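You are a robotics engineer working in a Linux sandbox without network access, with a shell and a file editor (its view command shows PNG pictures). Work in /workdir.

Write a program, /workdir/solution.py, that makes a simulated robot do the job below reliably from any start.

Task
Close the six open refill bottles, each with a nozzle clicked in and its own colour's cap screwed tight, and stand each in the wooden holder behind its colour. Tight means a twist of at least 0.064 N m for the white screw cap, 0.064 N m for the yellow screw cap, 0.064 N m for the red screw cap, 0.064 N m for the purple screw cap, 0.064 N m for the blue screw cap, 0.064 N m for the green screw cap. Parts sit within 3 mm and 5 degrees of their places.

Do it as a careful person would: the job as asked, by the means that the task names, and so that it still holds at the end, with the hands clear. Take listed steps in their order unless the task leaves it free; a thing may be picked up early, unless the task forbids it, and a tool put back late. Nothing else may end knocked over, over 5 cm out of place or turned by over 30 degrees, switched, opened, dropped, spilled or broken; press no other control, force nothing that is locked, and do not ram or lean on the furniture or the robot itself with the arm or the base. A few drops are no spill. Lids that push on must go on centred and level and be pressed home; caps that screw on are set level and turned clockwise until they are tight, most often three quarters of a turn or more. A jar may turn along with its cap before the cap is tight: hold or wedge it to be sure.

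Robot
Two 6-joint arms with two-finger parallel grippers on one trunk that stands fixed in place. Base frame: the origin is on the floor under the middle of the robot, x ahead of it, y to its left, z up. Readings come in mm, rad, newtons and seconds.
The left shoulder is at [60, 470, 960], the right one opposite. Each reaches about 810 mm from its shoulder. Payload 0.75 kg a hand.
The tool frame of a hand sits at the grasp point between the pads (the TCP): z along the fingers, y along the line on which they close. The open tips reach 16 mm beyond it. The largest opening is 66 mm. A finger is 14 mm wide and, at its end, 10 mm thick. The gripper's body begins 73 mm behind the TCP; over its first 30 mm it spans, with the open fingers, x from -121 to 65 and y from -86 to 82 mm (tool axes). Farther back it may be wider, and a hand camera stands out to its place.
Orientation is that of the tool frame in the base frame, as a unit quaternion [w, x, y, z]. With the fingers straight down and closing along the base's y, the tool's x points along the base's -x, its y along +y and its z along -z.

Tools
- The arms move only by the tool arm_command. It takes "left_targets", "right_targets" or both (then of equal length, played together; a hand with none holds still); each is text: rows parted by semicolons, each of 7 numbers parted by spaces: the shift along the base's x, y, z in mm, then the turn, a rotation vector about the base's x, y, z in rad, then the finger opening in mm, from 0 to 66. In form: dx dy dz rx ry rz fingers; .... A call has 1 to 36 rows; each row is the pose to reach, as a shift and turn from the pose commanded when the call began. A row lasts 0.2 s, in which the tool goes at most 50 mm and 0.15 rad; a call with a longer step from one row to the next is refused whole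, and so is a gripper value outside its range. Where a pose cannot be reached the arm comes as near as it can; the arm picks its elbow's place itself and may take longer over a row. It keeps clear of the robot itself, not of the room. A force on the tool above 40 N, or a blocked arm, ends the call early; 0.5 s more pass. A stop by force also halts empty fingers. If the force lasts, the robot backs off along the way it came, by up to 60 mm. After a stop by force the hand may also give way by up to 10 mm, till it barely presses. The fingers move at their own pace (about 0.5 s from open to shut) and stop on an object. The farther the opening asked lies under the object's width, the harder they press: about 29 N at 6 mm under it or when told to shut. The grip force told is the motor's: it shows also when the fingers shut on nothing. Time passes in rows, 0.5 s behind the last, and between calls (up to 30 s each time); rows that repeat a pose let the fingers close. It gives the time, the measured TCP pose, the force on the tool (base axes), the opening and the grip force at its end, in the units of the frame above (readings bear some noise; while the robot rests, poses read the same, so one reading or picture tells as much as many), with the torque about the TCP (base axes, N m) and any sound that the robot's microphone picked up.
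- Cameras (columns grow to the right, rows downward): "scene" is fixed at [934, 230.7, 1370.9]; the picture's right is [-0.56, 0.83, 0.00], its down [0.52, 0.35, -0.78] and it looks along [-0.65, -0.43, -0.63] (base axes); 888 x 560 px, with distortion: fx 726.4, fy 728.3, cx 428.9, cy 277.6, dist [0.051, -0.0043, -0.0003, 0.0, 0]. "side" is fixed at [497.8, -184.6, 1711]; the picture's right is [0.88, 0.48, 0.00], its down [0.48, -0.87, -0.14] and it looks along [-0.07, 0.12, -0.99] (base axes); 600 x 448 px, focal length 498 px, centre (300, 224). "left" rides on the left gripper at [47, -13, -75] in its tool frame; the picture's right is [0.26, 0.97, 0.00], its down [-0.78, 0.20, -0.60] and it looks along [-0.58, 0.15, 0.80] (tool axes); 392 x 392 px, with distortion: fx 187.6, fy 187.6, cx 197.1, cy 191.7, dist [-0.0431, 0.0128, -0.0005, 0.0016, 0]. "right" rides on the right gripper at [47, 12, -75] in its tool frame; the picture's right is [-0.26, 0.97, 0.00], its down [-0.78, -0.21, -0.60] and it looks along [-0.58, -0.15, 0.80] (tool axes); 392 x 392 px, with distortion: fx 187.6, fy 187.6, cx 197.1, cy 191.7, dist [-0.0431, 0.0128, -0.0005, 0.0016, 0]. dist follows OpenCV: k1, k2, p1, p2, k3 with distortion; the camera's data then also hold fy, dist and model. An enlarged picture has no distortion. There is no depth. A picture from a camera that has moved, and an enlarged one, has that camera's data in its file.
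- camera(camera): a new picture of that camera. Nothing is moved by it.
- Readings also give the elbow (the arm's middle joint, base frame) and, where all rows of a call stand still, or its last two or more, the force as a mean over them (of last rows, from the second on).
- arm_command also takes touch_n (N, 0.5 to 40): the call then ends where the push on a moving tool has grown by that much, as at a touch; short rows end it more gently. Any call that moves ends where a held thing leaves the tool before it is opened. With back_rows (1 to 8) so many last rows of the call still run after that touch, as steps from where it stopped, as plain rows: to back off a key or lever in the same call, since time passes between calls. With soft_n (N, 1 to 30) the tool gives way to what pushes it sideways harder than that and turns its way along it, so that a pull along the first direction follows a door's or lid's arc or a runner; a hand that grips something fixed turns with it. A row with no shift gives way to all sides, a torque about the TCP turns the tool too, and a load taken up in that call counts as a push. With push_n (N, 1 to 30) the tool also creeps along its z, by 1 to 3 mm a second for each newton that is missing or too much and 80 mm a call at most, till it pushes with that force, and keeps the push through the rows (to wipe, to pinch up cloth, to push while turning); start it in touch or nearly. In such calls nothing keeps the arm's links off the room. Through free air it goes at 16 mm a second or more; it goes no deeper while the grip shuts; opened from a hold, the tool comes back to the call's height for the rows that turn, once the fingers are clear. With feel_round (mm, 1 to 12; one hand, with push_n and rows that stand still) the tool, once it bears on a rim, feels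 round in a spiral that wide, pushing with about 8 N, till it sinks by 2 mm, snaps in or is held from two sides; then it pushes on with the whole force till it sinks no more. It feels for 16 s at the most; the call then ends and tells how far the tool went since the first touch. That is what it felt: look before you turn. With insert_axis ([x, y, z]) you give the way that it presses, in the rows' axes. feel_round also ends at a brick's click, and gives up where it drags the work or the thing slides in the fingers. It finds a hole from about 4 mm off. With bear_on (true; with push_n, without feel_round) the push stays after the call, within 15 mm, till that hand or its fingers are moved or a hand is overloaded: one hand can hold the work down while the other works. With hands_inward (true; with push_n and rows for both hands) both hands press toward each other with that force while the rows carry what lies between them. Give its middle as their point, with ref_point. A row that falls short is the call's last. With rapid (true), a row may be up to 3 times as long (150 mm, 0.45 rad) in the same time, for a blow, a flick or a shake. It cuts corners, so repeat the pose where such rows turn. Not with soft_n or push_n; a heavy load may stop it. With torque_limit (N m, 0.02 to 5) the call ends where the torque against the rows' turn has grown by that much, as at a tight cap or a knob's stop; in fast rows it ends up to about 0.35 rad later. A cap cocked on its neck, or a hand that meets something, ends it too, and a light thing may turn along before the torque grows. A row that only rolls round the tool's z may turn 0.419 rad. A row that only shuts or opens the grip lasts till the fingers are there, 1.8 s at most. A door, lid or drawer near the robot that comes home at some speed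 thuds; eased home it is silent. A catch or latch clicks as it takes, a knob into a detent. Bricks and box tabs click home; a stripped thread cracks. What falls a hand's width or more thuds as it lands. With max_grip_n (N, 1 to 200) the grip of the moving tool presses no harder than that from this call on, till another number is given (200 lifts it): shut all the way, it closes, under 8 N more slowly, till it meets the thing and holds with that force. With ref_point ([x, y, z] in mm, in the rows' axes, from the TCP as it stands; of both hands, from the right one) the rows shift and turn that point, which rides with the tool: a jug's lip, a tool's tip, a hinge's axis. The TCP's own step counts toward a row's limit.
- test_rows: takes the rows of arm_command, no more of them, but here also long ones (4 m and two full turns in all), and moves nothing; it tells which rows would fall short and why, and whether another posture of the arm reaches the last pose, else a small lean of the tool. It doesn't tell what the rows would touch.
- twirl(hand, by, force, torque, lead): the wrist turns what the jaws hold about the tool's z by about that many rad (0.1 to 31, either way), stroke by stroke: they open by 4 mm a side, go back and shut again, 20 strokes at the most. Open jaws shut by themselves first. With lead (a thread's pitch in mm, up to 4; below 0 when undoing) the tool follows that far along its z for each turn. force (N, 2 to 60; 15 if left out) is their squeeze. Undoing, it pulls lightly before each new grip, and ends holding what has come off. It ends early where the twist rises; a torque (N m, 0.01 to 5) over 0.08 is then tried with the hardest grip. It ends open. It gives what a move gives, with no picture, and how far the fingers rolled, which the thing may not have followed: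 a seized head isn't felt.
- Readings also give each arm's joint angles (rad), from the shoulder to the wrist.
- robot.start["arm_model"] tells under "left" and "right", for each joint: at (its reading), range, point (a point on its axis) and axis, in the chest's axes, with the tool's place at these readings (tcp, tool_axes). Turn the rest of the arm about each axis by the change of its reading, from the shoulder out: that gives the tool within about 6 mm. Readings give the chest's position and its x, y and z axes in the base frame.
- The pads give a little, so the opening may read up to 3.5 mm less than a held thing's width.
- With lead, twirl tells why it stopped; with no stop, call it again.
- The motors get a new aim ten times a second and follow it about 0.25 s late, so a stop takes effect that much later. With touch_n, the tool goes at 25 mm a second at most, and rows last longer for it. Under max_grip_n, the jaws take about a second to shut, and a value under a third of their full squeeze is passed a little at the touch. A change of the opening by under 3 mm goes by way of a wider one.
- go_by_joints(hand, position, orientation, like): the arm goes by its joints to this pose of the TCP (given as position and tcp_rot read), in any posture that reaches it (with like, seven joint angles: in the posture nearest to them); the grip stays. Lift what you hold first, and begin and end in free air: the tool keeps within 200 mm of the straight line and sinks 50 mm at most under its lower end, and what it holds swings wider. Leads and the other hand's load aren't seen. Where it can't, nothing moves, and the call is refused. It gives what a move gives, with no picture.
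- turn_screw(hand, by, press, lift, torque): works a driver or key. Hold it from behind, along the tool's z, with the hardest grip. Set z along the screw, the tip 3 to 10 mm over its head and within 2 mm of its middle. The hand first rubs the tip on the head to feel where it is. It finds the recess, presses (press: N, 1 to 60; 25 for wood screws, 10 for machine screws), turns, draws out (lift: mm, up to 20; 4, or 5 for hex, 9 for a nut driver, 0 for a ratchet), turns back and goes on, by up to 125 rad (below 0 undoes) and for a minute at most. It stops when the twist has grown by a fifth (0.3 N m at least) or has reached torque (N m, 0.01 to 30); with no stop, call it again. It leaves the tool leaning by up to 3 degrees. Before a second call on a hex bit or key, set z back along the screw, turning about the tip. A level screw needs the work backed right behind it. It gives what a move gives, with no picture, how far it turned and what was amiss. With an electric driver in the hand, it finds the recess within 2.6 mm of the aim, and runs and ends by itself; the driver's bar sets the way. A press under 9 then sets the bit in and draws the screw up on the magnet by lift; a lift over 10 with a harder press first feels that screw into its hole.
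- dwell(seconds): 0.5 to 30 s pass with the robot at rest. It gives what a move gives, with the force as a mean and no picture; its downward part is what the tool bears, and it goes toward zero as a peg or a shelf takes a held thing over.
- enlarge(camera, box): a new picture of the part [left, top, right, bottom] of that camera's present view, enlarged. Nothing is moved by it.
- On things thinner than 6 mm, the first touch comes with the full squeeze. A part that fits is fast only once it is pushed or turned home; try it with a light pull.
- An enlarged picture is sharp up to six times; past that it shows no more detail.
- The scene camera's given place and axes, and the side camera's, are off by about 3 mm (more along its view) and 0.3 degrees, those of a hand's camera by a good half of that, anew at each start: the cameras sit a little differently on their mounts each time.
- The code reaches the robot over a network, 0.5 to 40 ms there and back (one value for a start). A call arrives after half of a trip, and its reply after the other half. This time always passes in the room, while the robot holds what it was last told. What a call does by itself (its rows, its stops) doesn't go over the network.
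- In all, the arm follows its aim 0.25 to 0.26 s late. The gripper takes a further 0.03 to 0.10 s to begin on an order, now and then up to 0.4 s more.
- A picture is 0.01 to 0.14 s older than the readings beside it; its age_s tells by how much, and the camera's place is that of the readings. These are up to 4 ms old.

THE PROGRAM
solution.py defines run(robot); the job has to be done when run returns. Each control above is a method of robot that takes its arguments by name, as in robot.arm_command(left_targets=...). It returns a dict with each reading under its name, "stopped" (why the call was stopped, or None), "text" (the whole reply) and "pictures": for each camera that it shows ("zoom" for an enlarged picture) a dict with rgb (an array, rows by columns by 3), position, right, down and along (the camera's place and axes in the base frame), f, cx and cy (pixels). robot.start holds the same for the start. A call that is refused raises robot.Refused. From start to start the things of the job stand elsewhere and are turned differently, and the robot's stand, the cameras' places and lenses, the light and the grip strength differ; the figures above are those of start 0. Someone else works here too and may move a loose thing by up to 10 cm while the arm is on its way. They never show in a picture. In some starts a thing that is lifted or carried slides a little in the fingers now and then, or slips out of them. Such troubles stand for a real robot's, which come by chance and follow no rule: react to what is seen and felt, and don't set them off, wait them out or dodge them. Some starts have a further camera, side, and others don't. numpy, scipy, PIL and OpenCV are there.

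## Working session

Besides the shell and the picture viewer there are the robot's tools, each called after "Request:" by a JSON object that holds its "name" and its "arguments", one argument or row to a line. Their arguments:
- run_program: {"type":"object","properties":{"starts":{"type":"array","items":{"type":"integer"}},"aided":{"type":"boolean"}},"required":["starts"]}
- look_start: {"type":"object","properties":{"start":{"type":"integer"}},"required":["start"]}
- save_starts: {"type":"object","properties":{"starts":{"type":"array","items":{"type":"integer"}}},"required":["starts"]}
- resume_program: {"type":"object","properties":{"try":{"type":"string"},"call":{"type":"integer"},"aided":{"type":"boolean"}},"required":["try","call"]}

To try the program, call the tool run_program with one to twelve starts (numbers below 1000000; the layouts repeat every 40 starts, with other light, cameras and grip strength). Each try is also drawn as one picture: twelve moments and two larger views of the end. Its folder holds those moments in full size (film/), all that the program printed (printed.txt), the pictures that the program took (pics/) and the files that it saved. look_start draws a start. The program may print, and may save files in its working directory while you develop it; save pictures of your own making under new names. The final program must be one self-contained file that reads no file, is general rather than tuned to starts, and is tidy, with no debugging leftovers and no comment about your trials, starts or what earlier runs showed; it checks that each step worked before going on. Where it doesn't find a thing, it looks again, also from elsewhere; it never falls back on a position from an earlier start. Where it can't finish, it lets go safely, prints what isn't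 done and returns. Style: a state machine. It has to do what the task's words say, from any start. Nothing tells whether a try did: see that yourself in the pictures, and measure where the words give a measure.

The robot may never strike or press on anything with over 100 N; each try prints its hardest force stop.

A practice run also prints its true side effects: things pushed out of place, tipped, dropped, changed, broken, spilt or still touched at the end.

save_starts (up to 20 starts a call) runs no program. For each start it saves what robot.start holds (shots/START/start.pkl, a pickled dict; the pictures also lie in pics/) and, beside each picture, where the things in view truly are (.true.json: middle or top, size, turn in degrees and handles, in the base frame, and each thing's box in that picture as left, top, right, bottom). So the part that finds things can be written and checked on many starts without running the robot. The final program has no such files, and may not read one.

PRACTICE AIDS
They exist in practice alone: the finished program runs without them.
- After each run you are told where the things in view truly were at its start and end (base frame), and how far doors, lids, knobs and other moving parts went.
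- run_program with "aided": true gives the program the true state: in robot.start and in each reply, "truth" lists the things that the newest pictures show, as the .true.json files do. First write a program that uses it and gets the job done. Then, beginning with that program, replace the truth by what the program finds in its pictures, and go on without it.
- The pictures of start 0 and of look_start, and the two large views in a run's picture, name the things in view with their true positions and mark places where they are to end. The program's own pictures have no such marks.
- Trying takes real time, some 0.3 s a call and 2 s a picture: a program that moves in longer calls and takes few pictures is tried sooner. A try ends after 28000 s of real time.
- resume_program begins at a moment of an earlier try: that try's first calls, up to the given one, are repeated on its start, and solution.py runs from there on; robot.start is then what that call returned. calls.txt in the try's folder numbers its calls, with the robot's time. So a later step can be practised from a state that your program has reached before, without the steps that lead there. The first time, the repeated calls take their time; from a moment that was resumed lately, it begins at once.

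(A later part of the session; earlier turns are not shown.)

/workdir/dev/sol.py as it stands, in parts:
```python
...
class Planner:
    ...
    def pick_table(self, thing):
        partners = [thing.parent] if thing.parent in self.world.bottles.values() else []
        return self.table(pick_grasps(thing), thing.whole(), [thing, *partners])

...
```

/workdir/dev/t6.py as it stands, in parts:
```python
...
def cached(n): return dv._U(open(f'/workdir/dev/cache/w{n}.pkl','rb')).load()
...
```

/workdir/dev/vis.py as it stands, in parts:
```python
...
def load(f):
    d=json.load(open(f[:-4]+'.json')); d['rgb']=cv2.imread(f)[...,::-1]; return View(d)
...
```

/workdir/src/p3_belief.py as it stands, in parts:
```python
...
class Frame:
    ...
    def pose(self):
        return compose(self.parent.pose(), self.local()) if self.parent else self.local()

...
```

```bash
cd /workdir; cat src/p6_find.py src/p7_plan.py
```

```text
# ---------------------------------------------------------------------------
# Finding things whose place is not known.
# ---------------------------------------------------------------------------

BENCH = np.dstack(np.meshgrid(np.arange(200, 800, 2.0), np.arange(-520, 520, 2.0), indexing="ij"))


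def bench_points(height):
    return np.dstack([BENCH, np.full(BENCH.shape[:2], float(height))])


def peaks(scores, spacing, least, most):
    """Indices of the highest local maxima of a map."""
    scores = scores.astype(np.float32)
    found = np.argwhere((scores >= cv2.dilate(scores, np.ones((spacing, spacing)))) & (scores > least))
    return sorted(map(tuple, found), key=lambda index: -scores[index])[:most]


def find_holder(world, view):
    """Score and pose of the likeliest row of six round holes."""
    points = bench_points(TABLE + HOLDER.top)
    pixels = view.pixels(points)
    inside = view.contains(pixels)
    if not inside.any():
        return 0, None
    scale = view.scale(points[inside].mean(0))
    field = view.probe("grain", pixels, scale)
    along_x, along_y = np.gradient(pixels, axis=(0, 1))
    radius, rings = HOLDER.hole_radius / 2, 0
    for angle in np.linspace(0, 2 * np.pi, 24, endpoint=False):
        u, v = unit(along_y * np.cos(angle) - along_x * np.sin(angle)).transpose(2, 0, 1)
        match = (field[..., 0] * (v * v - u * u) - field[..., 1] * 2 * u * v) * inside
        rings = rings + moved(match, radius * np.cos(angle), radius * np.sin(angle)) / 24
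    rings, found = cv2.dilate(rings, np.ones((2, 2))), []
    for yaw in np.arange(-np.pi / 2, np.pi / 2, 0.025):
        row = sum(moved(rings, -run * np.sin(yaw) / 2, run * np.cos(yaw) / 2) for run in HOLDER.holes[:, 1])
        found.append((row.max(), yaw, points.reshape(-1, 3)[row.argmax()] - Z * HOLDER.top))
    _, yaw, middle = max(found, key=lambda entry: entry[0])
    poses = [(middle - turn(Z * angle) @ X * HOLDER.holes[0, 0], turn(Z * angle))
             for half in (0, np.pi) for angle in yaw + half + np.linspace(-0.03, 0.03, 5)]
    screens = world.screens(view, middle, HOLDER.extent, world.holder)
    outlines = [Outline(view, HOLDER, None, pose, screens, 4.0) for pose in poses]
    return max([outline.slide(5) for outline in outlines if outline.share > 0.5],
               key=lambda entry: entry[0], default=(0, None))


def moved(image, rows, columns):
    """The image as seen from this far down and to the right."""
    shift = np.array([[1, 0, -columns], [0, 1, -rows]], float)
    return cv2.warpAffine(image.astype(np.float32), shift, image.shape[::-1])


def taken(world, view):
    """A mask of the pixels that belong to the robot or to things already seen."""
    mask = np.zeros(view.size[::-1], np.float32)
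    for thing in world.things:
        if thing.seen and (thing.middle() - view.eye) @ view.axes[:, 2] > 30:
            centres, radii = thing.shape.balls()
            for pixel, radius in zip(view.pixels(place(thing.pose(), centres)), radii * view.scale(thing.middle())):
                cv2.circle(mask, (round(pixel[0]), round(pixel[1])), round(radius), 1, -1)
    for block, at, _ in world.robot_screens(view):
        points = place(at, block.points)
        if ((points - view.eye) @ view.axes[:, 2]).mean() > 0:
            cv2.fillConvexPoly(mask, cv2.convexHull(view.pixels(points).clip(-9000, 9000).astype(np.int32)), 1)
    return mask


def standing(shape):
    """The shapes and poses, over the origin, that a thing has on the bench or in the tray."""
    racked = [(RACKED_NOZZLE, (Z * NOZZLE_FOOT, np.eye(3)))] if shape is NOZZLE else []
    return racked + [(shape, (Z * TABLE, np.eye(3)))]


def fallen(shape):
    return [(shape, shape.lying(heading)) for heading in np.linspace(0, 2 * np.pi, 20, endpoint=False)]


def candidates(view, options, allowed, mask):
    """Scores, poses and shapes of the places where one of the stances suits the edges."""
    shape, pose = options[0]
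    points = bench_points(place(pose, shape.middle)[2])
    pixels = view.pixels(points)
    allowed = allowed & view.contains(pixels) & (sample(mask, pixels) < 0.5)
    if not allowed.any():
        return []
    busy = norm(view.probe("grain", pixels, view.scale(points[allowed].mean(0)))) * (1 - sample(mask, pixels))
    allowed &= cv2.GaussianBlur(busy, (0, 0), shape.radius / 2) > 0.1
    scores = np.zeros((len(options), *allowed.shape))
    for row, column in np.unique(np.argwhere(allowed) // 30, axis=0) * 30:
        cells = np.argwhere(allowed[row:row + 30, column:column + 30]) + (row, column)
        spots = BENCH[tuple(cells.T)]
        for layer, (shape, pose) in zip(scores, options):
            outline = Outline(view, shape, None, shifted(pose, np.r_[spots.mean(0), 0]))
            if outline.share > 0.5:
                layer[tuple(cells.T)] = outline.level_scores(spots - spots.mean(0))
    found = []
    for index in peaks(scores.max(0), 5, 0.25, 30):
        shape, pose = options[scores[(slice(None), *index)].argmax()]
        outline = Outline(view, shape, None, shifted(pose, np.r_[BENCH[index], 0]))
        if outline.share > 0.5:
            found.append((*outline.slide(3), shape))
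    return found


def overlaps(shape, pose, other):
    centres, radii = shape.balls()
    other_centres, other_radii = other.shape.balls()
    distances = norm(place(pose, centres)[:, None] - place(other.pose(), other_centres))
    return (distances - radii[:, None] - other_radii).min() < -2


def find_parts(world, view, missing, allowed, lying):
    """Look for the bottles, caps and nozzles that are missing; returns those found."""
    mask, offers, found = taken(world, view), [], []
    for shape in dict.fromkeys(thing.whole() for thing in missing):
        for options in (standing(shape), fallen(shape))[:1 + lying]:
            offers += [(*offer, shape) for offer in candidates(view, options, allowed, mask)]
    for _, pose, shape, whole in sorted(offers, key=lambda offer: -offer[0] * offer[2].extent ** 0.3):
        if any(other.seen and overlaps(shape, pose, other) for other in world.things):
            continue
        outline = Outline(view, shape, None, pose, world.screens(view, place(pose, shape.middle), shape.extent))
        inner = outline.spots - outline.normals * 2 * outline.scale
        if outline.share < 0.5 or sample(mask, inner[None]).mean() > 0.5:
            continue
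        colour = max(COLOURS, key=outline.likeness)
        alike = [thing for thing in missing if thing.whole() is whole and thing.colour == colour and not thing.seen]
        if alike and outline.scores() * outline.likeness(colour) > (0.55 if colour == "white" else 0.45):
            thing = min(alike, key=lambda other: norm(other.pose()[0] - pose[0]))
            thing.shape = shape
            thing.turn_up(pose, spread([6, 6, 0.3], 0) if pose[1][2, 2] > 0.9 else spread([6, 6, 3], [0.04, 0.04, 0.15]))
            found.append(thing)
            mask = taken(world, view)
    return found


def bareness(world, view):
    """Where a view shows the bench at all, and where it shows it bare."""
    points = bench_points(TABLE)
    pixels = view.pixels(points)
    ahead = (points - view.eye) @ view.axes[:, 2] > 0.5 * norm(points - view.eye)
    shown = ahead & view.contains(pixels) & (sample(cv2.dilate(taken(world, view), np.ones((7, 7))), pixels) < 0.5)
    if not shown.any():
        return shown, shown
    rgb = view.probe("rgb", pixels, view.scale(points[shown].mean(0)))
    top = rgb.max(2)
    grey = (top - rgb.min(2) < 0.22 * top + 6) & (top < 225)
    rough = norm(rgb - cv2.GaussianBlur(rgb, (0, 0), 2.5)) > 8 + 0.12 * top
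    return shown, shown & grey & ~rough


def label_samples(world, view):
    """For each of the holder's labels, the sum of red, green and blue in a view, and the count."""
    pose, sums = world.holder.pose(), np.zeros((6, 4))
    patch = corners((-3, 0, 3), np.linspace(-11, 11, 7), (0,))
    for index, centre in enumerate(HOLDER.labels):
        points = place(pose, centre + patch)
        shown = view.contains(view.pixels(points))
        for screen, at, margin in world.screens(view, points.mean(0), 16, world.holder):
            shown &= ~screen.hides(place(invert(at), points), place(invert(at), view.eye), margin + 1)
        if shown.sum() > 8:
            rgb = view.probe("rgb", view.pixels(points[shown])[None], view.scale(points[0]))[0]
            sums[index] = np.r_[np.median(rgb, 0), 1]
    return sums


def label_order(sums):
    """Which hole belongs to each colour: the match that best explains how the labels differ."""
    pure = np.array([np.cos(np.radians(hue - np.array([0, 120, 240]))) for hue, _ in HUES.values()] + [0 * Z])
    holes, colours = linear_sum_assignment(-(sums[:, :3] / np.maximum(sums[:, 3:], 1)) @ pure.T)
    return {COLOURS[colour]: hole for hole, colour in zip(holes, colours)}


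# ---------------------------------------------------------------------------
# Planning. A hand comes down on a thing and leaves it straight upward, and it
# crosses the bench above everything, so only the low poses need to be clear.
# ---------------------------------------------------------------------------

Grip = collections.namedtuple("Grip", "low depth opening width")
Station = collections.namedtuple("Station", "arm pose cost")
Carry = collections.namedtuple("Carry", "thing station goal cost")

# low: height of the fingertips on the thing; depth: how far behind the tips its axis passes.
GRIPS = {NOZZLE: Grip(11.0, 3.5, 30.0, 10.8), CAP: Grip(4.0, 9.0, 44.0, 24.5),
         BOTTLE: Grip(58.5, 5.0, 34.0, 14.0), PLUGGED_BOTTLE: Grip(58.5, 5.0, 34.0, 14.0),
         CLOSED_BOTTLE: Grip(CAP_SEAT + 4.0, 9.0, 44.0, 24.5)}
TILTS = np.radians(np.arange(-104, 105, 8))
TURNS = np.array([turn(Z * angle) for angle in np.linspace(0, 2 * np.pi, 30, endpoint=False)])
SIGHT = Block(np.r_[corners((44, 50), (-14, 14), (-75,)), corners((6, 14), (-4, 4), (-5,))])
HEADROOM = 125.0
CARRY_COST = 2.5
SCREW_OPENING = 50.0
SCREW_HEIGHT = 20.0


def grasp(shape, tilt):
    """The tool's pose in the frame of a thing that it holds, tilted off the thing's axis."""
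    grip, axes = GRIPS[shape], turn(-Y * tilt) @ DOWN
    height = grip.low + grip.depth * np.cos(tilt) + 5.1 * abs(np.sin(tilt))
    return Z * height - axes @ [3.4, 0, 15 - grip.depth], axes


def round_about(origin, tool):
    """All the ways to have a tool pose that is given in the frame of an upright thing."""
    return compose((origin, TURNS), tool)


def lying_grasp(shape, pose, tilt):
    """The tool's pose that grasps a lying thing from above; NaN where the bench is in the way."""
    along = pose[1][:, 2]
    across = unit(np.cross(Z, along)) * (1 if tilt > 0 else -1)
    tool = compose((pose[0], np.c_[np.cross(across, along), across, along]), grasp(shape, tilt))
    sunk = TABLE + 0.7 - place(tool, hand_corners(0)[0])[:, 2].min()
    return shifted(tool, Z * (max(sunk, 0) if sunk < 2 and abs(tilt) > 0.6 else np.nan))


def stacked(poses):
    return tuple(np.array(column) for column in zip(*poses))


def standing_grasps(shape, origin):
    """Tool poses, by tilt and turn, that hold a thing standing here."""
    return stacked([round_about(origin + (0 if abs(tilt) < 1.3 else np.nan), grasp(shape, tilt)) for tilt in TILTS])


def laying_grasps(shape, spot):
    """Tool poses, by tilt and heading, that hold a thing lying here."""
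    return stacked([round_about(spot * [1, 1, 0], lying_grasp(shape, shape.lying(0), tilt)) for tilt in TILTS])


def pick_grasps(thing):
    if thing.lean() < 0.7:
        return standing_grasps(thing.whole(), thing.pose()[0])
    return tuple(part[:, None] for part in stacked([lying_grasp(thing.whole(), thing.pose(), tilt) for tilt in TILTS]))


def hand_corners(opening):
    """The corners of the finger blades, and those of the rest of the hand."""
    parts = [place(at, block.points) for block, at in hand_parts(opening)]
    return np.concatenate(parts[0:4:2]), np.concatenate([parts[1], *parts[3:], LENS.points])


def clearances(parts, poses, centres, radii):
    """For each of many tool poses, the least distance from parts of the hand to some balls."""
    local = (centres - poses[0][:, None]) @ poses[1]
    return np.min([(block.distance((local - at[0]) @ at[1]) - radii).min(1, initial=99) for block, at in parts], 0)


def excess(value):
    return np.maximum(value, 0) ** 2


class Planner:
    def __init__(self, world):
        self.world = world
        self.shown, self.bare = np.zeros((2, *BENCH.shape[:2]))
        self.tray, self.span = np.zeros((0, 3)), (0.0, 0.0)

    def take_stock(self):
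        """Note the tray, and the stretch of the bench that the job's things mark out."""
        things = [thing for thing in self.world.placed() if not thing.parent]
        racked = [thing.pose()[0][:2] for thing in things if thing.shape is RACKED_NOZZLE]
        if len(racked) > 2:
            middle, size, angle = cv2.minAreaRect(np.float32(racked))
            runs = [np.linspace(-side / 2 - 10, side / 2 + 10, int(side / 7) + 4) for side in size]
            self.tray = place((np.r_[middle, TABLE + 9], turn(Z * np.radians(angle))), corners(*runs, (0,)))
        reach = np.concatenate([place(thing.pose(), thing.shape.balls()[0]) for thing in things] + [self.tray])
        self.span = reach[:, 0].min(), reach[:, 0].max()
        for thing in things:
            if thing.kind in ("bottle", "cap"):
                self.bare[norm(BENCH - thing.middle()[:2]) < 18] = 99

    def balls(self, ignore=()):
        """Centres and radii of the balls that fill everything at rest, but for some things."""
        centres, radii = [self.tray], [np.full(len(self.tray), 4.0)]
        for thing in self.world.placed():
            held = any(thing.rides_on(arm) for arm in self.world.arms.values())
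            if not held and thing not in ignore:
                more_centres, more_radii = thing.shape.balls()
                centres, radii = centres + [place(thing.pose(), more_centres)], radii + [more_radii]
        return np.concatenate(centres), np.concatenate(radii)

    def level(self):
        """The height above which a hand and its load are clear of everything."""
        centres, radii = self.balls()
        return max((centres[:, 2] + radii).max(initial=0), BASE.points[:, 2].max()) + 16

    def costs(self, arm, poses, opening, balls):
        """How awkward each of many tool poses is; infinite where it is out of reach or not clear."""
        tips, body = (poses[0][..., None, :] + points @ poses[1].swapaxes(-1, -2) for points in hand_corners(opening))
        joints, halfway, raised = (arm.solve(shifted(poses, Z * HEADROOM * part), margin)
                                   for part, margin in ((0, 0.17), (0.5, 0.08), (1, 0.08)))
        able = (abs(joints - halfway) + abs(raised - halfway) < 1.5).all(-1) & (body[..., 2].min(-1) > TABLE + 8)
        costs = np.full(able.shape, np.inf)
        if not able.any():
            return costs
        joints, tips, body, poses = joints[able], tips[able], body[able], (poses[0][able], poses[1][able])
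        centres, radii = balls
        near = norm(centres - poses[0].mean(0)) < 200
        centres, radii, whole = centres[near], radii[near], (np.zeros(3), np.eye(3))
        room = np.min([clearances(hand_parts(opening) + [(LENS, whole)], poses, centres, radii),
                       body[..., 2].min(1) - TABLE - 4, BASE.distance(np.hstack([tips, body])).min(1) - 15], 0)
        overhang = np.where(body[..., 2] < TABLE + 200, body[..., 0], 0).max(1) - self.span[1]
        pads = poses[0].mean(0) - Z * 12
        ray = pads + np.outer(np.arange(25, 250, 12), unit(self.world.lenses["scene"].eye - pads))
        hidden = (0.6 * ramp(clearances([(SIGHT, whole)], poses, centres, radii), 4, -2)
                  + 0.5 * ramp(clearances(hand_parts(opening), poses, ray, 0), 12, 0))
        tilt = np.arccos(np.clip(-poses[1][:, 2, 2], -1, 1))
        strain = (3 * excess(1 - joints[:, 2]) + 3 * excess(0.7 - joints[:, 4])
                  + 0.2 * joints[:, 3] ** 2 + 0.02 * joints[:, 5] ** 2)
        cost = 2 * tilt ** 2 + strain + hidden + excess(12 - room) / 20 + excess(overhang - 55) / 2000
        costs[able] = np.where(room > 2.5, cost, np.inf)
        return costs

    def station(self, arm, poses, opening, ignore):
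        """The best of many tool poses."""
        costs = self.costs(arm, poses, opening, self.balls(ignore))
        best = costs.argmin()
        return Station(arm, (poses[0][best], poses[1][best]), costs[best])

    def table(self, poses, shape, ignore):
        """The costs of grasps, by arm, tilt and turn."""
        balls = self.balls(ignore)
        return np.array([self.costs(arm, poses, GRIPS[shape].opening, balls) for arm in self.world.arms.values()])

    def pick_table(self, thing):
        partners = [thing.parent] if thing.parent in self.world.bottles.values() else []
        return self.table(pick_grasps(thing), thing.whole(), [thing, *partners])

    def put_table(self, shape, origin, ignore):
        return self.table(standing_grasps(shape, origin), shape, ignore)

    def screw_costs(self, origin, ignore):
        """For each arm, how awkward it is to turn a cap right round on a bottle that stands here."""
        poses, costs = round_about(origin, (Z * (CAP_SEAT + SCREW_HEIGHT), DOWN)), []
        for arm in self.world.arms.values():
            able = np.isfinite(arm.solve(poses, 0.3)).all(1)
            ways = self.costs(arm, poses, SCREW_OPENING, self.balls(ignore))[able]
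            costs.append(0.7 * ways.min() + 0.3 * ways.max() if able.sum() > 23 else np.inf)
        return np.array(costs)

    def spots(self, ignore, room=28.0):
        """Places on the bare bench with room round them."""
        doubtful = np.float32((self.shown + self.bare == 0) | (self.bare < 0.7 * self.shown))
        free = cv2.blur(doubtful, (29, 29)) < 0.04
        spots = BENCH[5::11, 5::11][free[5::11, 5::11]]
        spots = spots[(spots[:, 0] > self.span[0] + 15) & (spots[:, 0] < self.span[1] - 20)]
        centres, radii = self.balls(ignore)
        spots = spots[(norm(spots[:, None] - centres[:, :2]) - radii).min(1) > room]
        spots = spots[np.min([norm(spots - point[:2]) for point in SHOULDER.values()], 0) < 690]
        spots = spots[np.argsort(abs(spots[:, 1]) + 0.5 * spots[:, 0])]
        chosen = []
        for spot in spots:
            if all(norm(spot - other) > 28 for other in chosen):
                chosen.append(spot)
        return [np.r_[spot, TABLE] for spot in chosen[:45]]

    def carry(self, thing, picks, puts, goal, later=0.0):
        """The cheapest way to take a thing up so that the same grasp can set it down."""
        total = picks + puts.min(2, keepdims=True)
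        side, *way = np.unravel_index(total.argmin(), total.shape)
        pose = tuple(part[tuple(way)] for part in pick_grasps(thing))
        station = Station(self.world.arms[SIDES[side]], pose, picks[(side, *way)])
        return Carry(thing, station, goal, total.min() + CARRY_COST + later)

    def direct(self, thing, goal):
        puts = self.put_table(thing.whole(), goal.origin(), [thing, *goal.partners])
        return self.carry(thing, self.pick_table(thing), puts, goal)

    def route(self, thing, goal):
        """The first carry on the cheapest way to a goal, with a halt on the bench if that helps."""
        shape, picks = thing.whole(), self.pick_table(thing)
        puts = self.put_table(shape, goal.origin(), [thing, *goal.partners])
        ways = [self.carry(thing, picks, puts, goal)]
        if ways[0].cost > 4 * CARRY_COST and np.isfinite(picks.min() + puts.min()):
            for spot in self.spots([thing]):
                halts = self.put_table(shape, spot, [thing])
                ways.append(self.carry(thing, picks, halts, Spot(spot), link(halts, puts) + CARRY_COST))
            if thing.lean() > 0.7 and np.isinf(min(way.cost for way in ways)):
                ways += self.layings(thing, picks, puts)
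        return min(ways, key=lambda way: way.cost)

    def layings(self, thing, picks, puts):
        """Carries that lay a lying thing down again so that it can be stood up from there."""
        ways = []
        for spot in self.spots([thing], room=thing.shape.extent + 12)[:20]:
            poses = laying_grasps(thing.whole(), spot)
            halts = self.table(poses, thing.whole(), [thing])
            onward = np.minimum((halts + puts.min(2, keepdims=True)).min((0, 1)), 4 * CARRY_COST + halts[:, 19:22].min((0, 1)))
            total = picks.min(2, keepdims=True) + halts + onward
            _, tilt, heading = best = np.unravel_index(total.argmin(), total.shape)
            only = np.full(halts.shape, np.inf)
            only[best] = halts[best]
            bed = Spot(spot, laid=(poses[0][tilt, heading], poses[1][tilt, heading]))
            ways.append(self.carry(thing, picks, only, bed, onward[heading] + 2 * CARRY_COST))
        return ways

    def workplace(self, bottle, cap, hole):
        """The spot to screw a bottle's cap on at; None if it is best left where it stands."""
        picks, cap_picks = self.pick_table(bottle), self.pick_table(cap)
        shelves = self.put_table(CLOSED_BOTTLE, hole.origin(), [bottle, cap])
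        ways = []
        for spot in [None] * int(bottle.lean() < 0.2) + self.spots([bottle]):
            origin = bottle.pose()[0] if spot is None else spot
            cost = self.screw_costs(origin, [bottle]).min()
            if np.isfinite(cost):
                here = self.put_table(CLOSED_BOTTLE, origin, [bottle])
                cost += min(link(cap_picks, here), 4 * CARRY_COST) + min(link(here, shelves), 6 * CARRY_COST)
                ways.append((cost + (0 if spot is None else min(link(picks, here), 6 * CARRY_COST) + CARRY_COST), spot))
        if not ways:
            raise Trouble(f"there is no place to screw the cap on the {bottle}")
        return min(ways, key=lambda way: way[0])[1]


def link(picks, puts):
    """The cost of one carry between two tables of grasps."""
    return (picks.min(2) + puts.min(2)).min() + CARRY_COST


class Spot:
    """A goal on the bench. A thing that is to lie there has its tool pose given."""
    carrier, partners = None, ()

    def __init__(self, point, laid=None):
        self.point, self.laid = point, laid

    def origin(self):
        return self.point


class Socket:
    """A goal on another thing: a bottle's mouth or neck, or a hole of the holder."""
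    laid = None

    def __init__(self, carrier, point):
        self.carrier, self.point = carrier, point
        self.partners = (carrier,) if carrier.kind == "bottle" else ()

    def origin(self):
        return place(self.carrier.pose(), self.point)
```

```bash
cd /workdir; cat dev/dv.py dev/dry.py dev/build.py dev/t5.py dev/t6.py dev/t7.py; cat solution.py
```

```text
"""development helpers"""
import sys,pickle,time,json,os
sys.path.insert(0,'/workdir/dev')
from sol import *
np.set_printoptions(precision=2,suppress=True,linewidth=200)
def from_truth(W,truth,sig=0.5):
    for t in truth:
        n=t['name'].split();c=np.array(t['centre'])
        if 'holder' in n: W.add('holder',None,HOLDER,(np.r_[c[:2],TABLE],turn(Z*np.radians(t['yaw']+90))),spread([sig,sig,0],[0,0,.01]))
        elif t['tilt']>2: continue
        elif 'nozzle' in n: W.add('nozzle','white',RACKED_NOZZLE,(np.r_[c[:2],NOZZLE_FOOT],np.eye(3)),spread([sig,sig,0.3],0))
        else: W.add(n[-1],n[0],BOTTLE if n[-1]=='bottle' else CAP,(np.r_[c[:2],TABLE],np.eye(3)),spread([sig,sig,0],0))
def draw(W,view,s=2,things=None,fits=None):
    im=cv2.resize(view.rgb[...,::-1],None,fx=s,fy=s,interpolation=cv2.INTER_CUBIC)
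    for t in W.traces(view,things or W.things):
        for u in t.pixels(): cv2.circle(im,tuple(np.round(((u+0.5)*s-0.5)*8).astype(int).tolist()),6,(255,0,255),-1,cv2.LINE_AA,3)
        if fits and t.thing in fits: cv2.putText(im,'%.2f'%fits[t.thing],tuple((t.pixels().mean(0)*s).astype(int).tolist()),0,0.4,(0,0,0),1)
    return im
def tile(ims,cols,out,scale=1):
    h=max(i.shape[0] for i in ims);w=max(i.shape[1] for i in ims);rows=(len(ims)+cols-1)//cols
    S=np.zeros((rows*h,cols*w,3),np.uint8)
    for k,i in enumerate(ims): S[k//cols*h:k//cols*h+i.shape[0],k%cols*w:k%cols*w+i.shape[1]]=i
    if scale!=1: S=cv2.resize(S,None,fx=scale,fy=scale,interpolation=cv2.INTER_AREA)
    cv2.imwrite(out,S,[cv2.IMWRITE_JPEG_QUALITY,92])
class Fake:
    def __init__(s,start): s.start=start
class Log:
    """Wraps the robot; keeps every call and reply."""
    def __init__(s,robot,n=0): s._r=robot; s.start=robot.start; s.Refused=robot.Refused; s.calls=[('start',{},robot.start)]; s.n=n; s.last=robot.start
    def __getattr__(s,n):
        f=getattr(s._r,n)
        def g(**kw):
            r=f(**kw); s.calls.append((n,kw,r)); s.n+=1
            if 'clock' in r: s.last=r
            return r
        return g
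    def note(s,**kw): s.calls.append(('note',kw,{}))
    def save(s): pickle.dump(s.calls,open('log.pkl','wb'))
class _P(pickle.Pickler):
    def persistent_id(s,o):
        if isinstance(o,Log): return 'robot'
        if isinstance(o,(Lathe,Rack)):
            import sol
            for k,v in vars(sol).items():
                if v is o: return k
class _U(pickle.Unpickler):
    def persistent_load(s,i):
        import sol
        return s.robot if i=='robot' else getattr(sol,i)
def checkpoint(robot,obj,name):
    _P(open(f'ck_{name}.pkl','wb')).dump((robot.n,obj)); print('CK',name,'call',robot.n)
def restore(robot,run,name):
    u=_U(open(f'/workdir/runs/{run}/ck_{name}.pkl','rb')); u.robot=robot; robot.n,obj=u.load(); return obj
def upright(az,tilt=0,roll=0): return turn(Z*az)@turn(-Y*tilt)@DOWN@turn(Z*roll)
def extra(r): return [l for l in r['text'].split('\n') if not l.startswith(('left_','right_','clock','chest')) and 'allow' not in l]
def show(A,tag,ref=None):
    p=A.pose(); g=gap(p,ref) if ref else None
    print(tag,'t',A.robot.last['clock'],'p',p[0] if g is None else (g[:3],np.degrees(g[3:])),'lag',((A.command-A.joints-A.lag(A.joints,0))*1000).round(0),'f',A.force,'m',A.moment,'w',A.width,A.squeeze,A.stopped or '',extra(A.robot.last) or '')
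def harness(main):
    def run(robot):
        robot=Log(robot)
        try: main(robot)
        finally: robot.save()
    return run
def find(W,kind,colour=None,near=None):
    c=[t for t in W.things if t.kind==kind and colour in (None,t.colour)]
    return min(c,key=lambda t:norm(t.pose()[0][:2]-near)) if near is not None else c[0]
def snap(W,cam,thing=None,rad=45,things=None,name=None,centre=None):
    v=W.picture(cam) if thing is None else W.picture(cam,thing.middle() if centre is None else centre,rad); f=W.observe(v,things)
    if name: cv2.imwrite(name+'.jpg',draw(W,v,2,fits=f))
    return f
def tool_for(A,T,origin,tool_axes):
    """tool pose, near tool_axes, that has the held thing T upright at origin"""
    p,R=T.local(); axes=swing(tool_axes@R[:,2],Z)@tool_axes
    return origin-axes@p,axes
COMP=np.array([3.0,2.6,3.8,20,8,0])*1e-3
def hybrid(A,C,centre,force,droll,rows=1,dz=0,gain=0.6):
    J=jacobian(A.side,A.joints); p,R=C.pose(); e=(centre-p)*[1,1,0]*gain
    tilt=np.cross(R[:,2],Z)*0.3
    d=np.linalg.solve(J,np.r_[e+Z*dz,tilt])+COMP*(J[:3].T@(Z*-(force-A.force[2])*0.8))/1000
    d[5]=droll
    return A.send([A.command+d*(i+1)/rows for i in range(rows)])
def hybrid(A,C,centre,force,droll,rows=1,dz=0,gain=0.6):
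    J=jacobian(A.side,A.joints); p,R=C.pose(); e=(centre-p)*[1,1,0]*gain
    tilt=np.cross(R[:,2],Z)*0.3
    d=np.linalg.solve(J,np.r_[e+Z*dz,tilt])+COMP*(J[:3].T@(Z*-(force-A.force[2])*0.8))/1000
    d[5]=droll
    return A.send(A.divide(A.command,A.command+d,40,0.14))
def tru(robot,name):
    r=[c[2] for c in robot.calls if 'truth' in c[2]][-1]
    t=[t for t in r['truth'] if name in t['name']]
    return (t[0]['centre'],t[0]['yaw'],t[0]['tilt']) if t else None
"""python3 dry.py [run call]: runs solution.py on an ideal robot that sees nothing"""
from dv import *
import runpy,copy
class Dry:
    class Refused(Exception): pass
    def __init__(s,start):
        s.start=start; s.q={k:np.delete(start[k+'_joint angles'],2)*JOINT_SIGN[k] for k in SIDES}; s.w={k:66 for k in SIDES}; s.t=0
        s.s0=pickle.load(open('/workdir/shots/0/start.pkl','rb'))
        s.mount={k:compose(invert(forward(k,np.delete(s.s0[k+'_joint angles'],2)*JOINT_SIGN[k])),camera_pose(s.s0['pictures'][k])) for k in SIDES}
    def reply(s):
        r=dict(stopped=None,text='',clock=s.t)
        for k in SIDES:
            p,R=forward(k,s.q[k]); x=Rotation.from_matrix(R).as_quat()
            r.update({k+'_position':p,k+'_tcp_rot':[x[3],*x[:3]],k+'_force':[0,0,0],k+'_moment':[0,0,0],k+'_grip_width':s.w[k],k+'_grasp_force':0,k+'_joint angles':np.insert(s.q[k]*JOINT_SIGN[k],2,0)})
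        return r
    def arm_command(s,**kw):
        for k in SIDES:
            if k+'_targets' in kw:
                rows=np.array([r.split() for r in kw[k+'_targets'].split(';')],float); p,R=forward(k,s.q[k])
                q=inverse(k,(p+rows[-1,:3],turn(rows[-1,3:6])@R)); s.q[k]=q if q is not None else s.q[k]; s.w[k]=rows[-1,6]; s.t+=0.2*len(rows)+0.5
        return s.reply()
    def camera(s,camera):
        pic=dict(s.s0['pictures'][camera]); pic['rgb']=pic['rgb']*0
        if camera in SIDES:
            p,R=compose(forward(camera,s.q[camera]),s.mount[camera]); pic.update(position=p,right=R[:,0],down=R[:,1],along=R[:,2])
        return dict(pictures={camera:pic})
    def enlarge(s,camera,box): return dict(pictures=dict(zoom=s.camera(camera)['pictures'][camera]))
    def dwell(s,seconds): return s.reply()
if __name__=='__main__':
    start=pickle.load(open('/workdir/runs/009_start0/log.pkl','rb'))[0][2]
    if len(sys.argv)>1:
        C=[c for c in pickle.load(open(f'/workdir/runs/{sys.argv[1]}/log.pkl','rb')) if c[0]!='note']
        n=int(sys.argv[2]) if len(sys.argv)>2 else len(C)
        start=[c[2] for c in C[:n+1] if 'clock' in c[2]][-1]
    os.makedirs('/tmp/dry',exist_ok=True); os.chdir('/tmp/dry'); runpy.run_path('/workdir/solution.py')['run'](Dry(start)); print('DRY OK')
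import glob
s=''.join(open(f).read() for f in sorted(glob.glob('/workdir/src/p*.py')))
open('/workdir/dev/sol.py','w').write(s.rstrip('\n')+'\n')
from dv import *
L=pickle.load(open('layouts.pkl','rb'))
def world(n):
    s=pickle.load(open(f'/workdir/shots/{n}/start.pkl','rb')); W=World(Fake(s)); P=Planner(W); N=[t for t in W.things if t.kind=='nozzle']
    for t in L[n]:
        w=t['name'].split(); c=np.array(t['centre']); T=W.holder if 'holder' in w else W.bottles[w[0]] if 'bottle' in w else W.caps[w[0]] if 'cap' in w else N.pop()
        pose=(np.r_[c[:2],NOZZLE_FOOT if T.kind=='nozzle' else TABLE],turn(Z*np.radians(t['yaw']+90)) if T is W.holder else np.eye(3))
        if t['tilt']>2: T.shape=NOZZLE; pose=shifted(NOZZLE.lying(np.radians(t['yaw']-90)),np.r_[c[:2],0])
        T.restart(pose,spread([.5,.5,0],0)); T.placed=T.seen=True
    for cam in ('side','scene'):
        v=W.lenses[cam]; W.observe(v)
        rel=place(invert(W.holder.pose()),bench_points(TABLE)); allowed=(rel[...,1]<250)&(rel[...,1]>-330)&(rel[...,0]>-260)&(rel[...,0]<120)
        if not all(t.seen for t in W.things): find_parts(W,v,[t for t in W.things if not t.seen],allowed,False); W.observe(v)
    V=0
    for cam in ('side','scene'):
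        a,b=bareness(W,W.lenses[cam]); P.shown+=a; P.bare+=b; V=V+label_samples(W,W.lenses[cam])
    P.take_stock(); P.votes=V
    return W,P
if __name__=='__main__':
    ims=[]
    for n in eval(sys.argv[1]):
        W,P=world(n); pickle.dump((W,P),open(f'/tmp/w{n}.pkl','wb')) if 0 else None
        for v in W.lenses.values(): v.layers={}
        import dv; dv._P(open(f'/workdir/dev/cache/w{n}.pkl','wb')).dump((W,P))
        print(n,''.join(c[0] for c in label_order(P.votes)),[str(t) for t in W.things if not t.seen],end=' | ')
from dv import *
import dv
def cached(n): return dv._U(open(f'/workdir/dev/cache/w{n}.pkl','rb')).load()
if __name__=='__main__':
  ims=[]
  for n in (1,7,11,17,23,33,28,37):
    W,P=cached(n)
    for cam in ('scene','side'):
        v=W.lenses[cam]; g=np.dstack(np.meshgrid(np.arange(-145,145,.7),np.arange(35,-45,-.7)))[...,::-1]
        ims.append(sample(v.rgb,v.pixels(place(W.holder.pose(),np.dstack([g,np.full(g.shape[:2],24)]))))[...,::-1])
  tile(ims,4,'../view/a.jpg')
from t6 import *
def tag(c):
    if not np.isfinite(c.cost): return 'X'
    R=c.station.pose[1]; return '%s%d%s(%.0f)'%(c.station.arm.side[0],round(np.degrees(np.arccos(min(1,-R[2,2])))*np.sign(-R[2,0]+1e-6)),'' if c.goal.carrier else ('L' if c.goal.laid else '>'),c.cost)
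def move(P,t,goal,log):
    for k in range(3):
        c=P.route(t,goal); log.append(tag(c))
        if not np.isfinite(c.cost): return False
        t.shape=t.whole()
        if c.goal.laid: t.restart(compose(c.goal.laid,compose(invert(c.station.pose),t.pose())),np.zeros(6))
        else: t.restart((c.goal.origin(),np.eye(3)),np.zeros(6))
        if c.goal is goal: return True
for n in eval(sys.argv[1]):
    W,P=cached(n); t0=time.time(); holes={c:Socket(W.holder,HOLDER.holes[k]-Z*19) for c,k in label_order(P.votes).items()}
    order=sorted(holes,key=lambda c:-min(norm(holes[c].origin()-s) for s in SHOULDER.values())); out=[]
    for c in order:
        B,C=W.bottles[c],W.caps[c]; log=[c[0]+':']; g=Socket(B,Z*NOZZLE_SEAT)
        NN=[t for t in W.placed() if t.kind=='nozzle']
        if NN:
            N=min(NN,key=lambda t:(P.direct(t,g).cost,P.pick_table(t).min()))
            move(P,N,g,log); W.things.remove(N)
        B.shape=PLUGGED_BOTTLE
        try: s=P.workplace(B,C,holes[c])
        except Trouble: s=None; log.append('NOPLACE')
        if s is not None: log.append('M'); move(P,B,Spot(s),log)
        log.append('C'); move(P,C,Socket(B,Z*62),log); W.things.remove(C); B.shape=CLOSED_BOTTLE
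        log.append('S%.0f'%P.screw_costs(B.pose()[0],[B]).min()); move(P,B,holes[c],log); out.append(' '.join(log))
    print(n,W.holder.pose()[0][:2].round(),'%.0fs'%(time.time()-t0),' | '.join(out),flush=True)
import sys; sys.path.insert(0,'/workdir/dev')
from dv import *
@harness
def run(robot):
    W=restore(robot,'017_start0','stroke1'); A=W.arms['right']
    C=[t for t in W.things if t.parent][0]; B=find(W,'bottle','blue'); c=np.array([503,-229,750.])
    hybrid(A,C,c,0,0,gain=0); A.grip(50); A.heading*=0
    W.things.remove(C); B.shape=CLOSED_BOTTLE; B.restart((c,np.eye(3)),spread([2,2,0],0))
    R=upright(0.5,0,-2.7); at=lambda z:(B.pose()[0]+Z*(CAP_SEAT+z),R)
    A.glide(shifted(A.pose(),Z*45)); A.follow([A.solve(at(65))]); snap(W,'right'); snap(W,'right',B,55,name='a')
    A.glide(at(28)); A.settle(at(20),0.5); snap(W,'right',B,55,name='b');snap(W,'scene',B,55,name='c'); A.settle(at(20),0.5); show(A,'pre',at(20))
    checkpoint(robot,W,'regrip')
    A.grip(0); show(A,'shut',at(20))
    def rep(): 
        A.read(robot.dwell(seconds=1.0)); W.picture('scene',c+Z*55,55); b=tru(robot,'blue refill'); k=tru(robot,'blue screw')
        print('q5 %.2f'%A.joints[5],'lag5 %.0f'%((A.command-A.joints)[5]*1000),gap(A.pose(),at(20))[:3].round(1),'f',A.force,'mz',robot.calls[-3][2]['right_moment'][2],A.moment[2],b[0][:2],b[1:],k and (k[1]-b[1])%360,A.stopped or '',extra(robot.last) or '')
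    def push(F,roll):
        J=jacobian('right',A.joints); d=COMP*(J[:3].T@(Z*-(F-A.force[2])))/1000; d[5]=roll; A.send(A.divide(A.command,A.command+d,3,0.1))
    rep()
    for F in (3,10,18,25,32):
        push(F,0);push(F,0)
        for i in range(3): push(F,0.33); rep()
    push(0,0);rep()
    checkpoint(robot,W,'end')
```

View /workdir/start0/pics/000_scene.png

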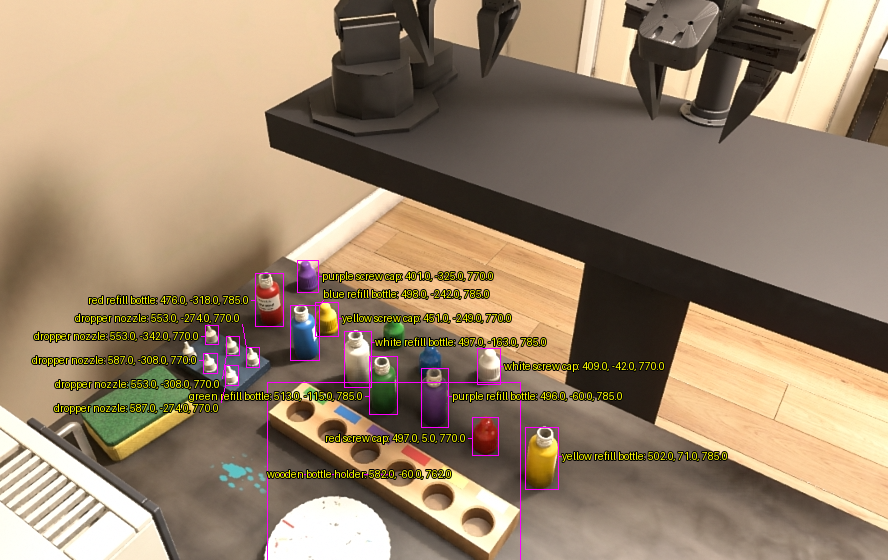

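```bash
cd /workdir; df -h /workdir | tail -1; du -sh runs; ls runs/018_start0 runs/018_start0/pics | head -30; head -c 600 runs/018_start0/calls.txt; echo; tail -5 runs/018_start0/calls.txt | cut -c1-200; cat runs/018_start0/printed.txt | cut -c1-170 | head -24; cd dev; python3 -c "
from dv import *
for n in range(0,40):
    s=pickle.load(open(f'/workdir/shots/{n}/start.pkl','rb')); print(n,np.round(s['pictures']['scene']['position']).astype(int),end='; ')
"
```

```text
/dev/vda        252G  3.2G   78G   4% /
748M	runs
runs/018_start0:
a.jpg
b.jpg
c.jpg
calls.txt
ck_end.pkl
ck_regrip.pkl
film
film.png
log.pkl
pics
printed.txt
solution.py

runs/018_start0/pics:
186_zoom.json
186_zoom.png
194_right.json
194_right.png
195_zoom.json
195_zoom.png
202_zoom.json
202_zoom.png
203_zoom.json
203_zoom.png
211_zoom.json
211_zoom.png
217_zoom.json
217_zoom.png
220_zoom.json
1 3.3 s arm_command
2 3.3 s camera
3 7.2 s arm_command
4 7.2 s camera
5 12.4 s arm_command
6 12.4 s camera
7 16.2 s arm_command
8 16.2 s camera
9 21.4 s arm_command
10 21.4 s camera
11 26.0 s arm_command
12 26.0 s camera
13 27.7 s arm_command
14 27.7 s camera
15 27.9 s enlarge
16 29.1 s arm_command
17 29.8 s arm_command
18 29.8 s enlarge
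19 30.7 s arm_command
20 30.8 s enlarge
21 31.6 s arm_command
22 31.6 s enlarge
23 32.5 s arm_command
24 33.2 s arm_command
25 33.9 s arm_command
26 34.6 s arm_command
27 35.4 s arm_command
28 35.4 s enlarge
29 35.6 s enlarge
30 36.9 s arm_command
31 36.9 s en
236 224.7 s dwell
237 224.7 s enlarge
238 227.8 s arm_command
239 229.3 s dwell
240 229.3 s enlarge
pre t 168.9 p (array([-0.2 , -0.33,  0.09]), array([ 0.14, -0.07,  0.31])) lag [ -2. -12.  -9.   1.  16.  -1.] f [ 2.5  1.2 -2.2] m [ 0.02 -0.03 -0.01] w 50.2 0.2  
CK regrip call 179
shut t 170.4 p (array([-0.68, -1.93,  0.86]), array([-0.08,  0.26,  0.48])) lag [  0. -12.  -7.   2.   7.   3.] f [ 1.2  0.7 -0.7] m [-0.04  0.06  0.03] w 24.2 29.0  
q5 -2.72 lag5 3 [-0.4 -1.8  1.2] f [1.7 0.5 0.3] mz 0.03 -0.02 [500.0, -231.0] (96.0, 1) 119.0  
q5 -2.39 lag5 5 [-0.7 -1.4  1.2] f [1.5 1.4 0.6] mz -0.02 0.02 [500.0, -230.0] (77.0, 1) 119.0  
q5 -2.06 lag5 5 [-0.9 -1.5  1. ] f [ 0.3  0.8 -0.7] mz 0.0 -0.01 [500.0, -230.0] (59.0, 1) 118.0  
q5 -1.73 lag5 3 [-2.2 -2.5 -0.2] f [ 0.7  0.5 -0.7] mz -0.02 0.0 [499.0, -231.0] (40.0, 0) 118.0  
q5 -1.40 lag5 3 [-2.6 -2.9 -0.3] f [ 0.   0.1 11.9] mz 0.03 0.03 [499.0, -231.0] (21.0, 0) 118.0  
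q5 -1.07 lag5 2 [-3.4 -1.5 -0.5] f [-1.7 -0.8  9.2] mz 0.05 0.03 [499.0, -229.0] (2.0, 1) 119.0  
q5 -0.74 lag5 2 [-4.9 -0.1 -0.1] f [-2.3 -0.6 10.1] mz 0.06 0.01 [498.0, -228.0] (-16.0, 1) 118.0  
q5 -0.41 lag5 3 [-5.5 -0.2 -0.6] f [-1.1 -0.8 16. ] mz 0.06 0.02 [498.0, -228.0] (-31.0, 1) 114.0  
q5 -0.08 lag5 5 [-6.   1.4 -0.3] f [-3.1 -0.5 17.8] mz 0.1 0.01 [498.0, -227.0] (-48.0, 1) 112.0  
q5 0.25 lag5 7 [-5.9  3.5 -0.5] f [ 0.   0.8 18.6] mz 0.05 0.02 [499.0, -226.0] (-66.0, 1) 112.0  
q5 0.58 lag5 9 [-6.2  3.9 -0.5] f [-0.3  1.2 23.8] mz 0.11 0.01 [498.0, -226.0] (-74.0, 1) 101.0  
q5 0.91 lag5 10 [-6.5  4.4 -0.6] f [ 0.5  1.3 22.8] mz 0.1 0.0 [498.0, -226.0] (-93.0, 1) 101.0  
q5 1.24 lag5 8 [-6.6  4.3 -0.6] f [ 0.6  1.4 27.9] mz 0.12 -0.02 [498.0, -227.0] (-112.0, 1) 101.0  
q5 1.57 lag5 10 [-5.8  3.9 -0.9] f [ 1.2  1.9 31.8] mz 0.18 0.04 [498.0, -228.0] (-131.0, 0) 102.0  
q5 1.90 lag5 9 [-5.8  3.5 -0.9] f [ 0.   1.3 30.1] mz 0.15 0.03 [497.0, -229.0] (-149.0, 0) 101.0  
q5 2.23 lag5 8 [-5.5  2.8 -1.4] f [ 4.2  2.8 33. ] mz 0.15 0.02 [497.0, -229.0] (-168.0, 0) 101.0  
q5 2.23 lag5 4 [-5.6  2.3 -1.4] f [0.4 1.  7.5] mz 0.01 0.01 [496.0, -230.0] (-168.0, 1) 101.0  
CK end call 240
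0 [ 934  231 1371]; 1 [ 724  278 1542]; 2 [-345 -457 1320]; 3 [ 765 -352 1542]; 4 [ 892  351 1348]; 5 [ 758  379 1439]; 6 [ 784  396 1430]; 7 [ 623  254 1548]; 8 [ 744  274 1552]; 9 [ 734 -512 1498]; 10 [ 589 -571 1494]; 11 [ 768  275 1706]; 12 [ 757 -473 1491]; 13 [ 948  -82 1524]; 14 [ 760    9 1561]; 15 [ 940  271 1476]; 16 [ 834  369 1826]; 17 [ 679  139 1550]; 18 [ 801 -735 1617]; 19 [ 766 -325 1507]; 20 [ 760  300 1507]; 21 [-121 -806 1978]; 22 [ 844 -605 1313]; 23 [  40 -752 1331]; 24 [ 797  267 1569]; 25 [ 265 -748 1376]; 26 [-218 -462 1335]; 27 [ 711  567 1474]; 28 [ 864   48 1460]; 29 [ 836 -239 1546]; 30 [ 839  420 1439]; 31 [ 969 -641 1549]; 32 [ 868 -539 1835]; 33 [ 889  -29 1520]; 34 [ 925   61 1437]; 35 [ 460  602 1384]; 36 [-185 -362 1464]; 37 [-308 -456 1345]; 38 [ 319 -788 1394]; 39 [ 772  326 1408]; 
```

```bash
cd /workdir/dev; python3 build.py; python3 -c "
from t6 import *
for n in (0,21,18):
    W,P=cached(n)
    print(n,[t.pose()[0].round().tolist() for t in W.things if t.kind=='nozzle'],[round(P.pick_table(t).min(),1) for t in W.things if t.kind=='nozzle'])
"; ls ../view | head -30
```

```text
0 [[588.0, -343.0, 750.0], [587.0, -308.0, 755.0], [587.0, -274.0, 755.0], [553.0, -342.0, 755.0], [553.0, -308.0, 755.0], [553.0, -274.0, 755.0]] [np.float64(inf), np.float64(4.2), np.float64(4.2), np.float64(4.1), np.float64(4.1), np.float64(4.1)]
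21 [[636.0, -343.0, 750.0], [637.0, -308.0, 755.0], [637.0, -274.0, 755.0], [603.0, -342.0, 755.0], [603.0, -308.0, 755.0], [603.0, -274.0, 755.0]] [np.float64(inf), np.float64(4.8), np.float64(5.0), np.float64(4.1), np.float64(4.1), np.float64(4.2)]
18 [[531.0, -122.0, 750.0], [536.0, -87.0, 755.0], [542.0, -53.0, 755.0], [496.0, -113.0, 755.0], [502.0, -80.0, 755.0], [509.0, -47.0, 755.0]] [np.float64(inf), np.float64(4.7), np.float64(5.1), np.float64(4.1), np.float64(4.4), np.float64(4.8)]
008_start0.pnp
008_start2.pnp
008_start27.pnp
a.jpg
b.jpg
s1.jpg
s2.jpg
s3.jpg
s4.jpg
```

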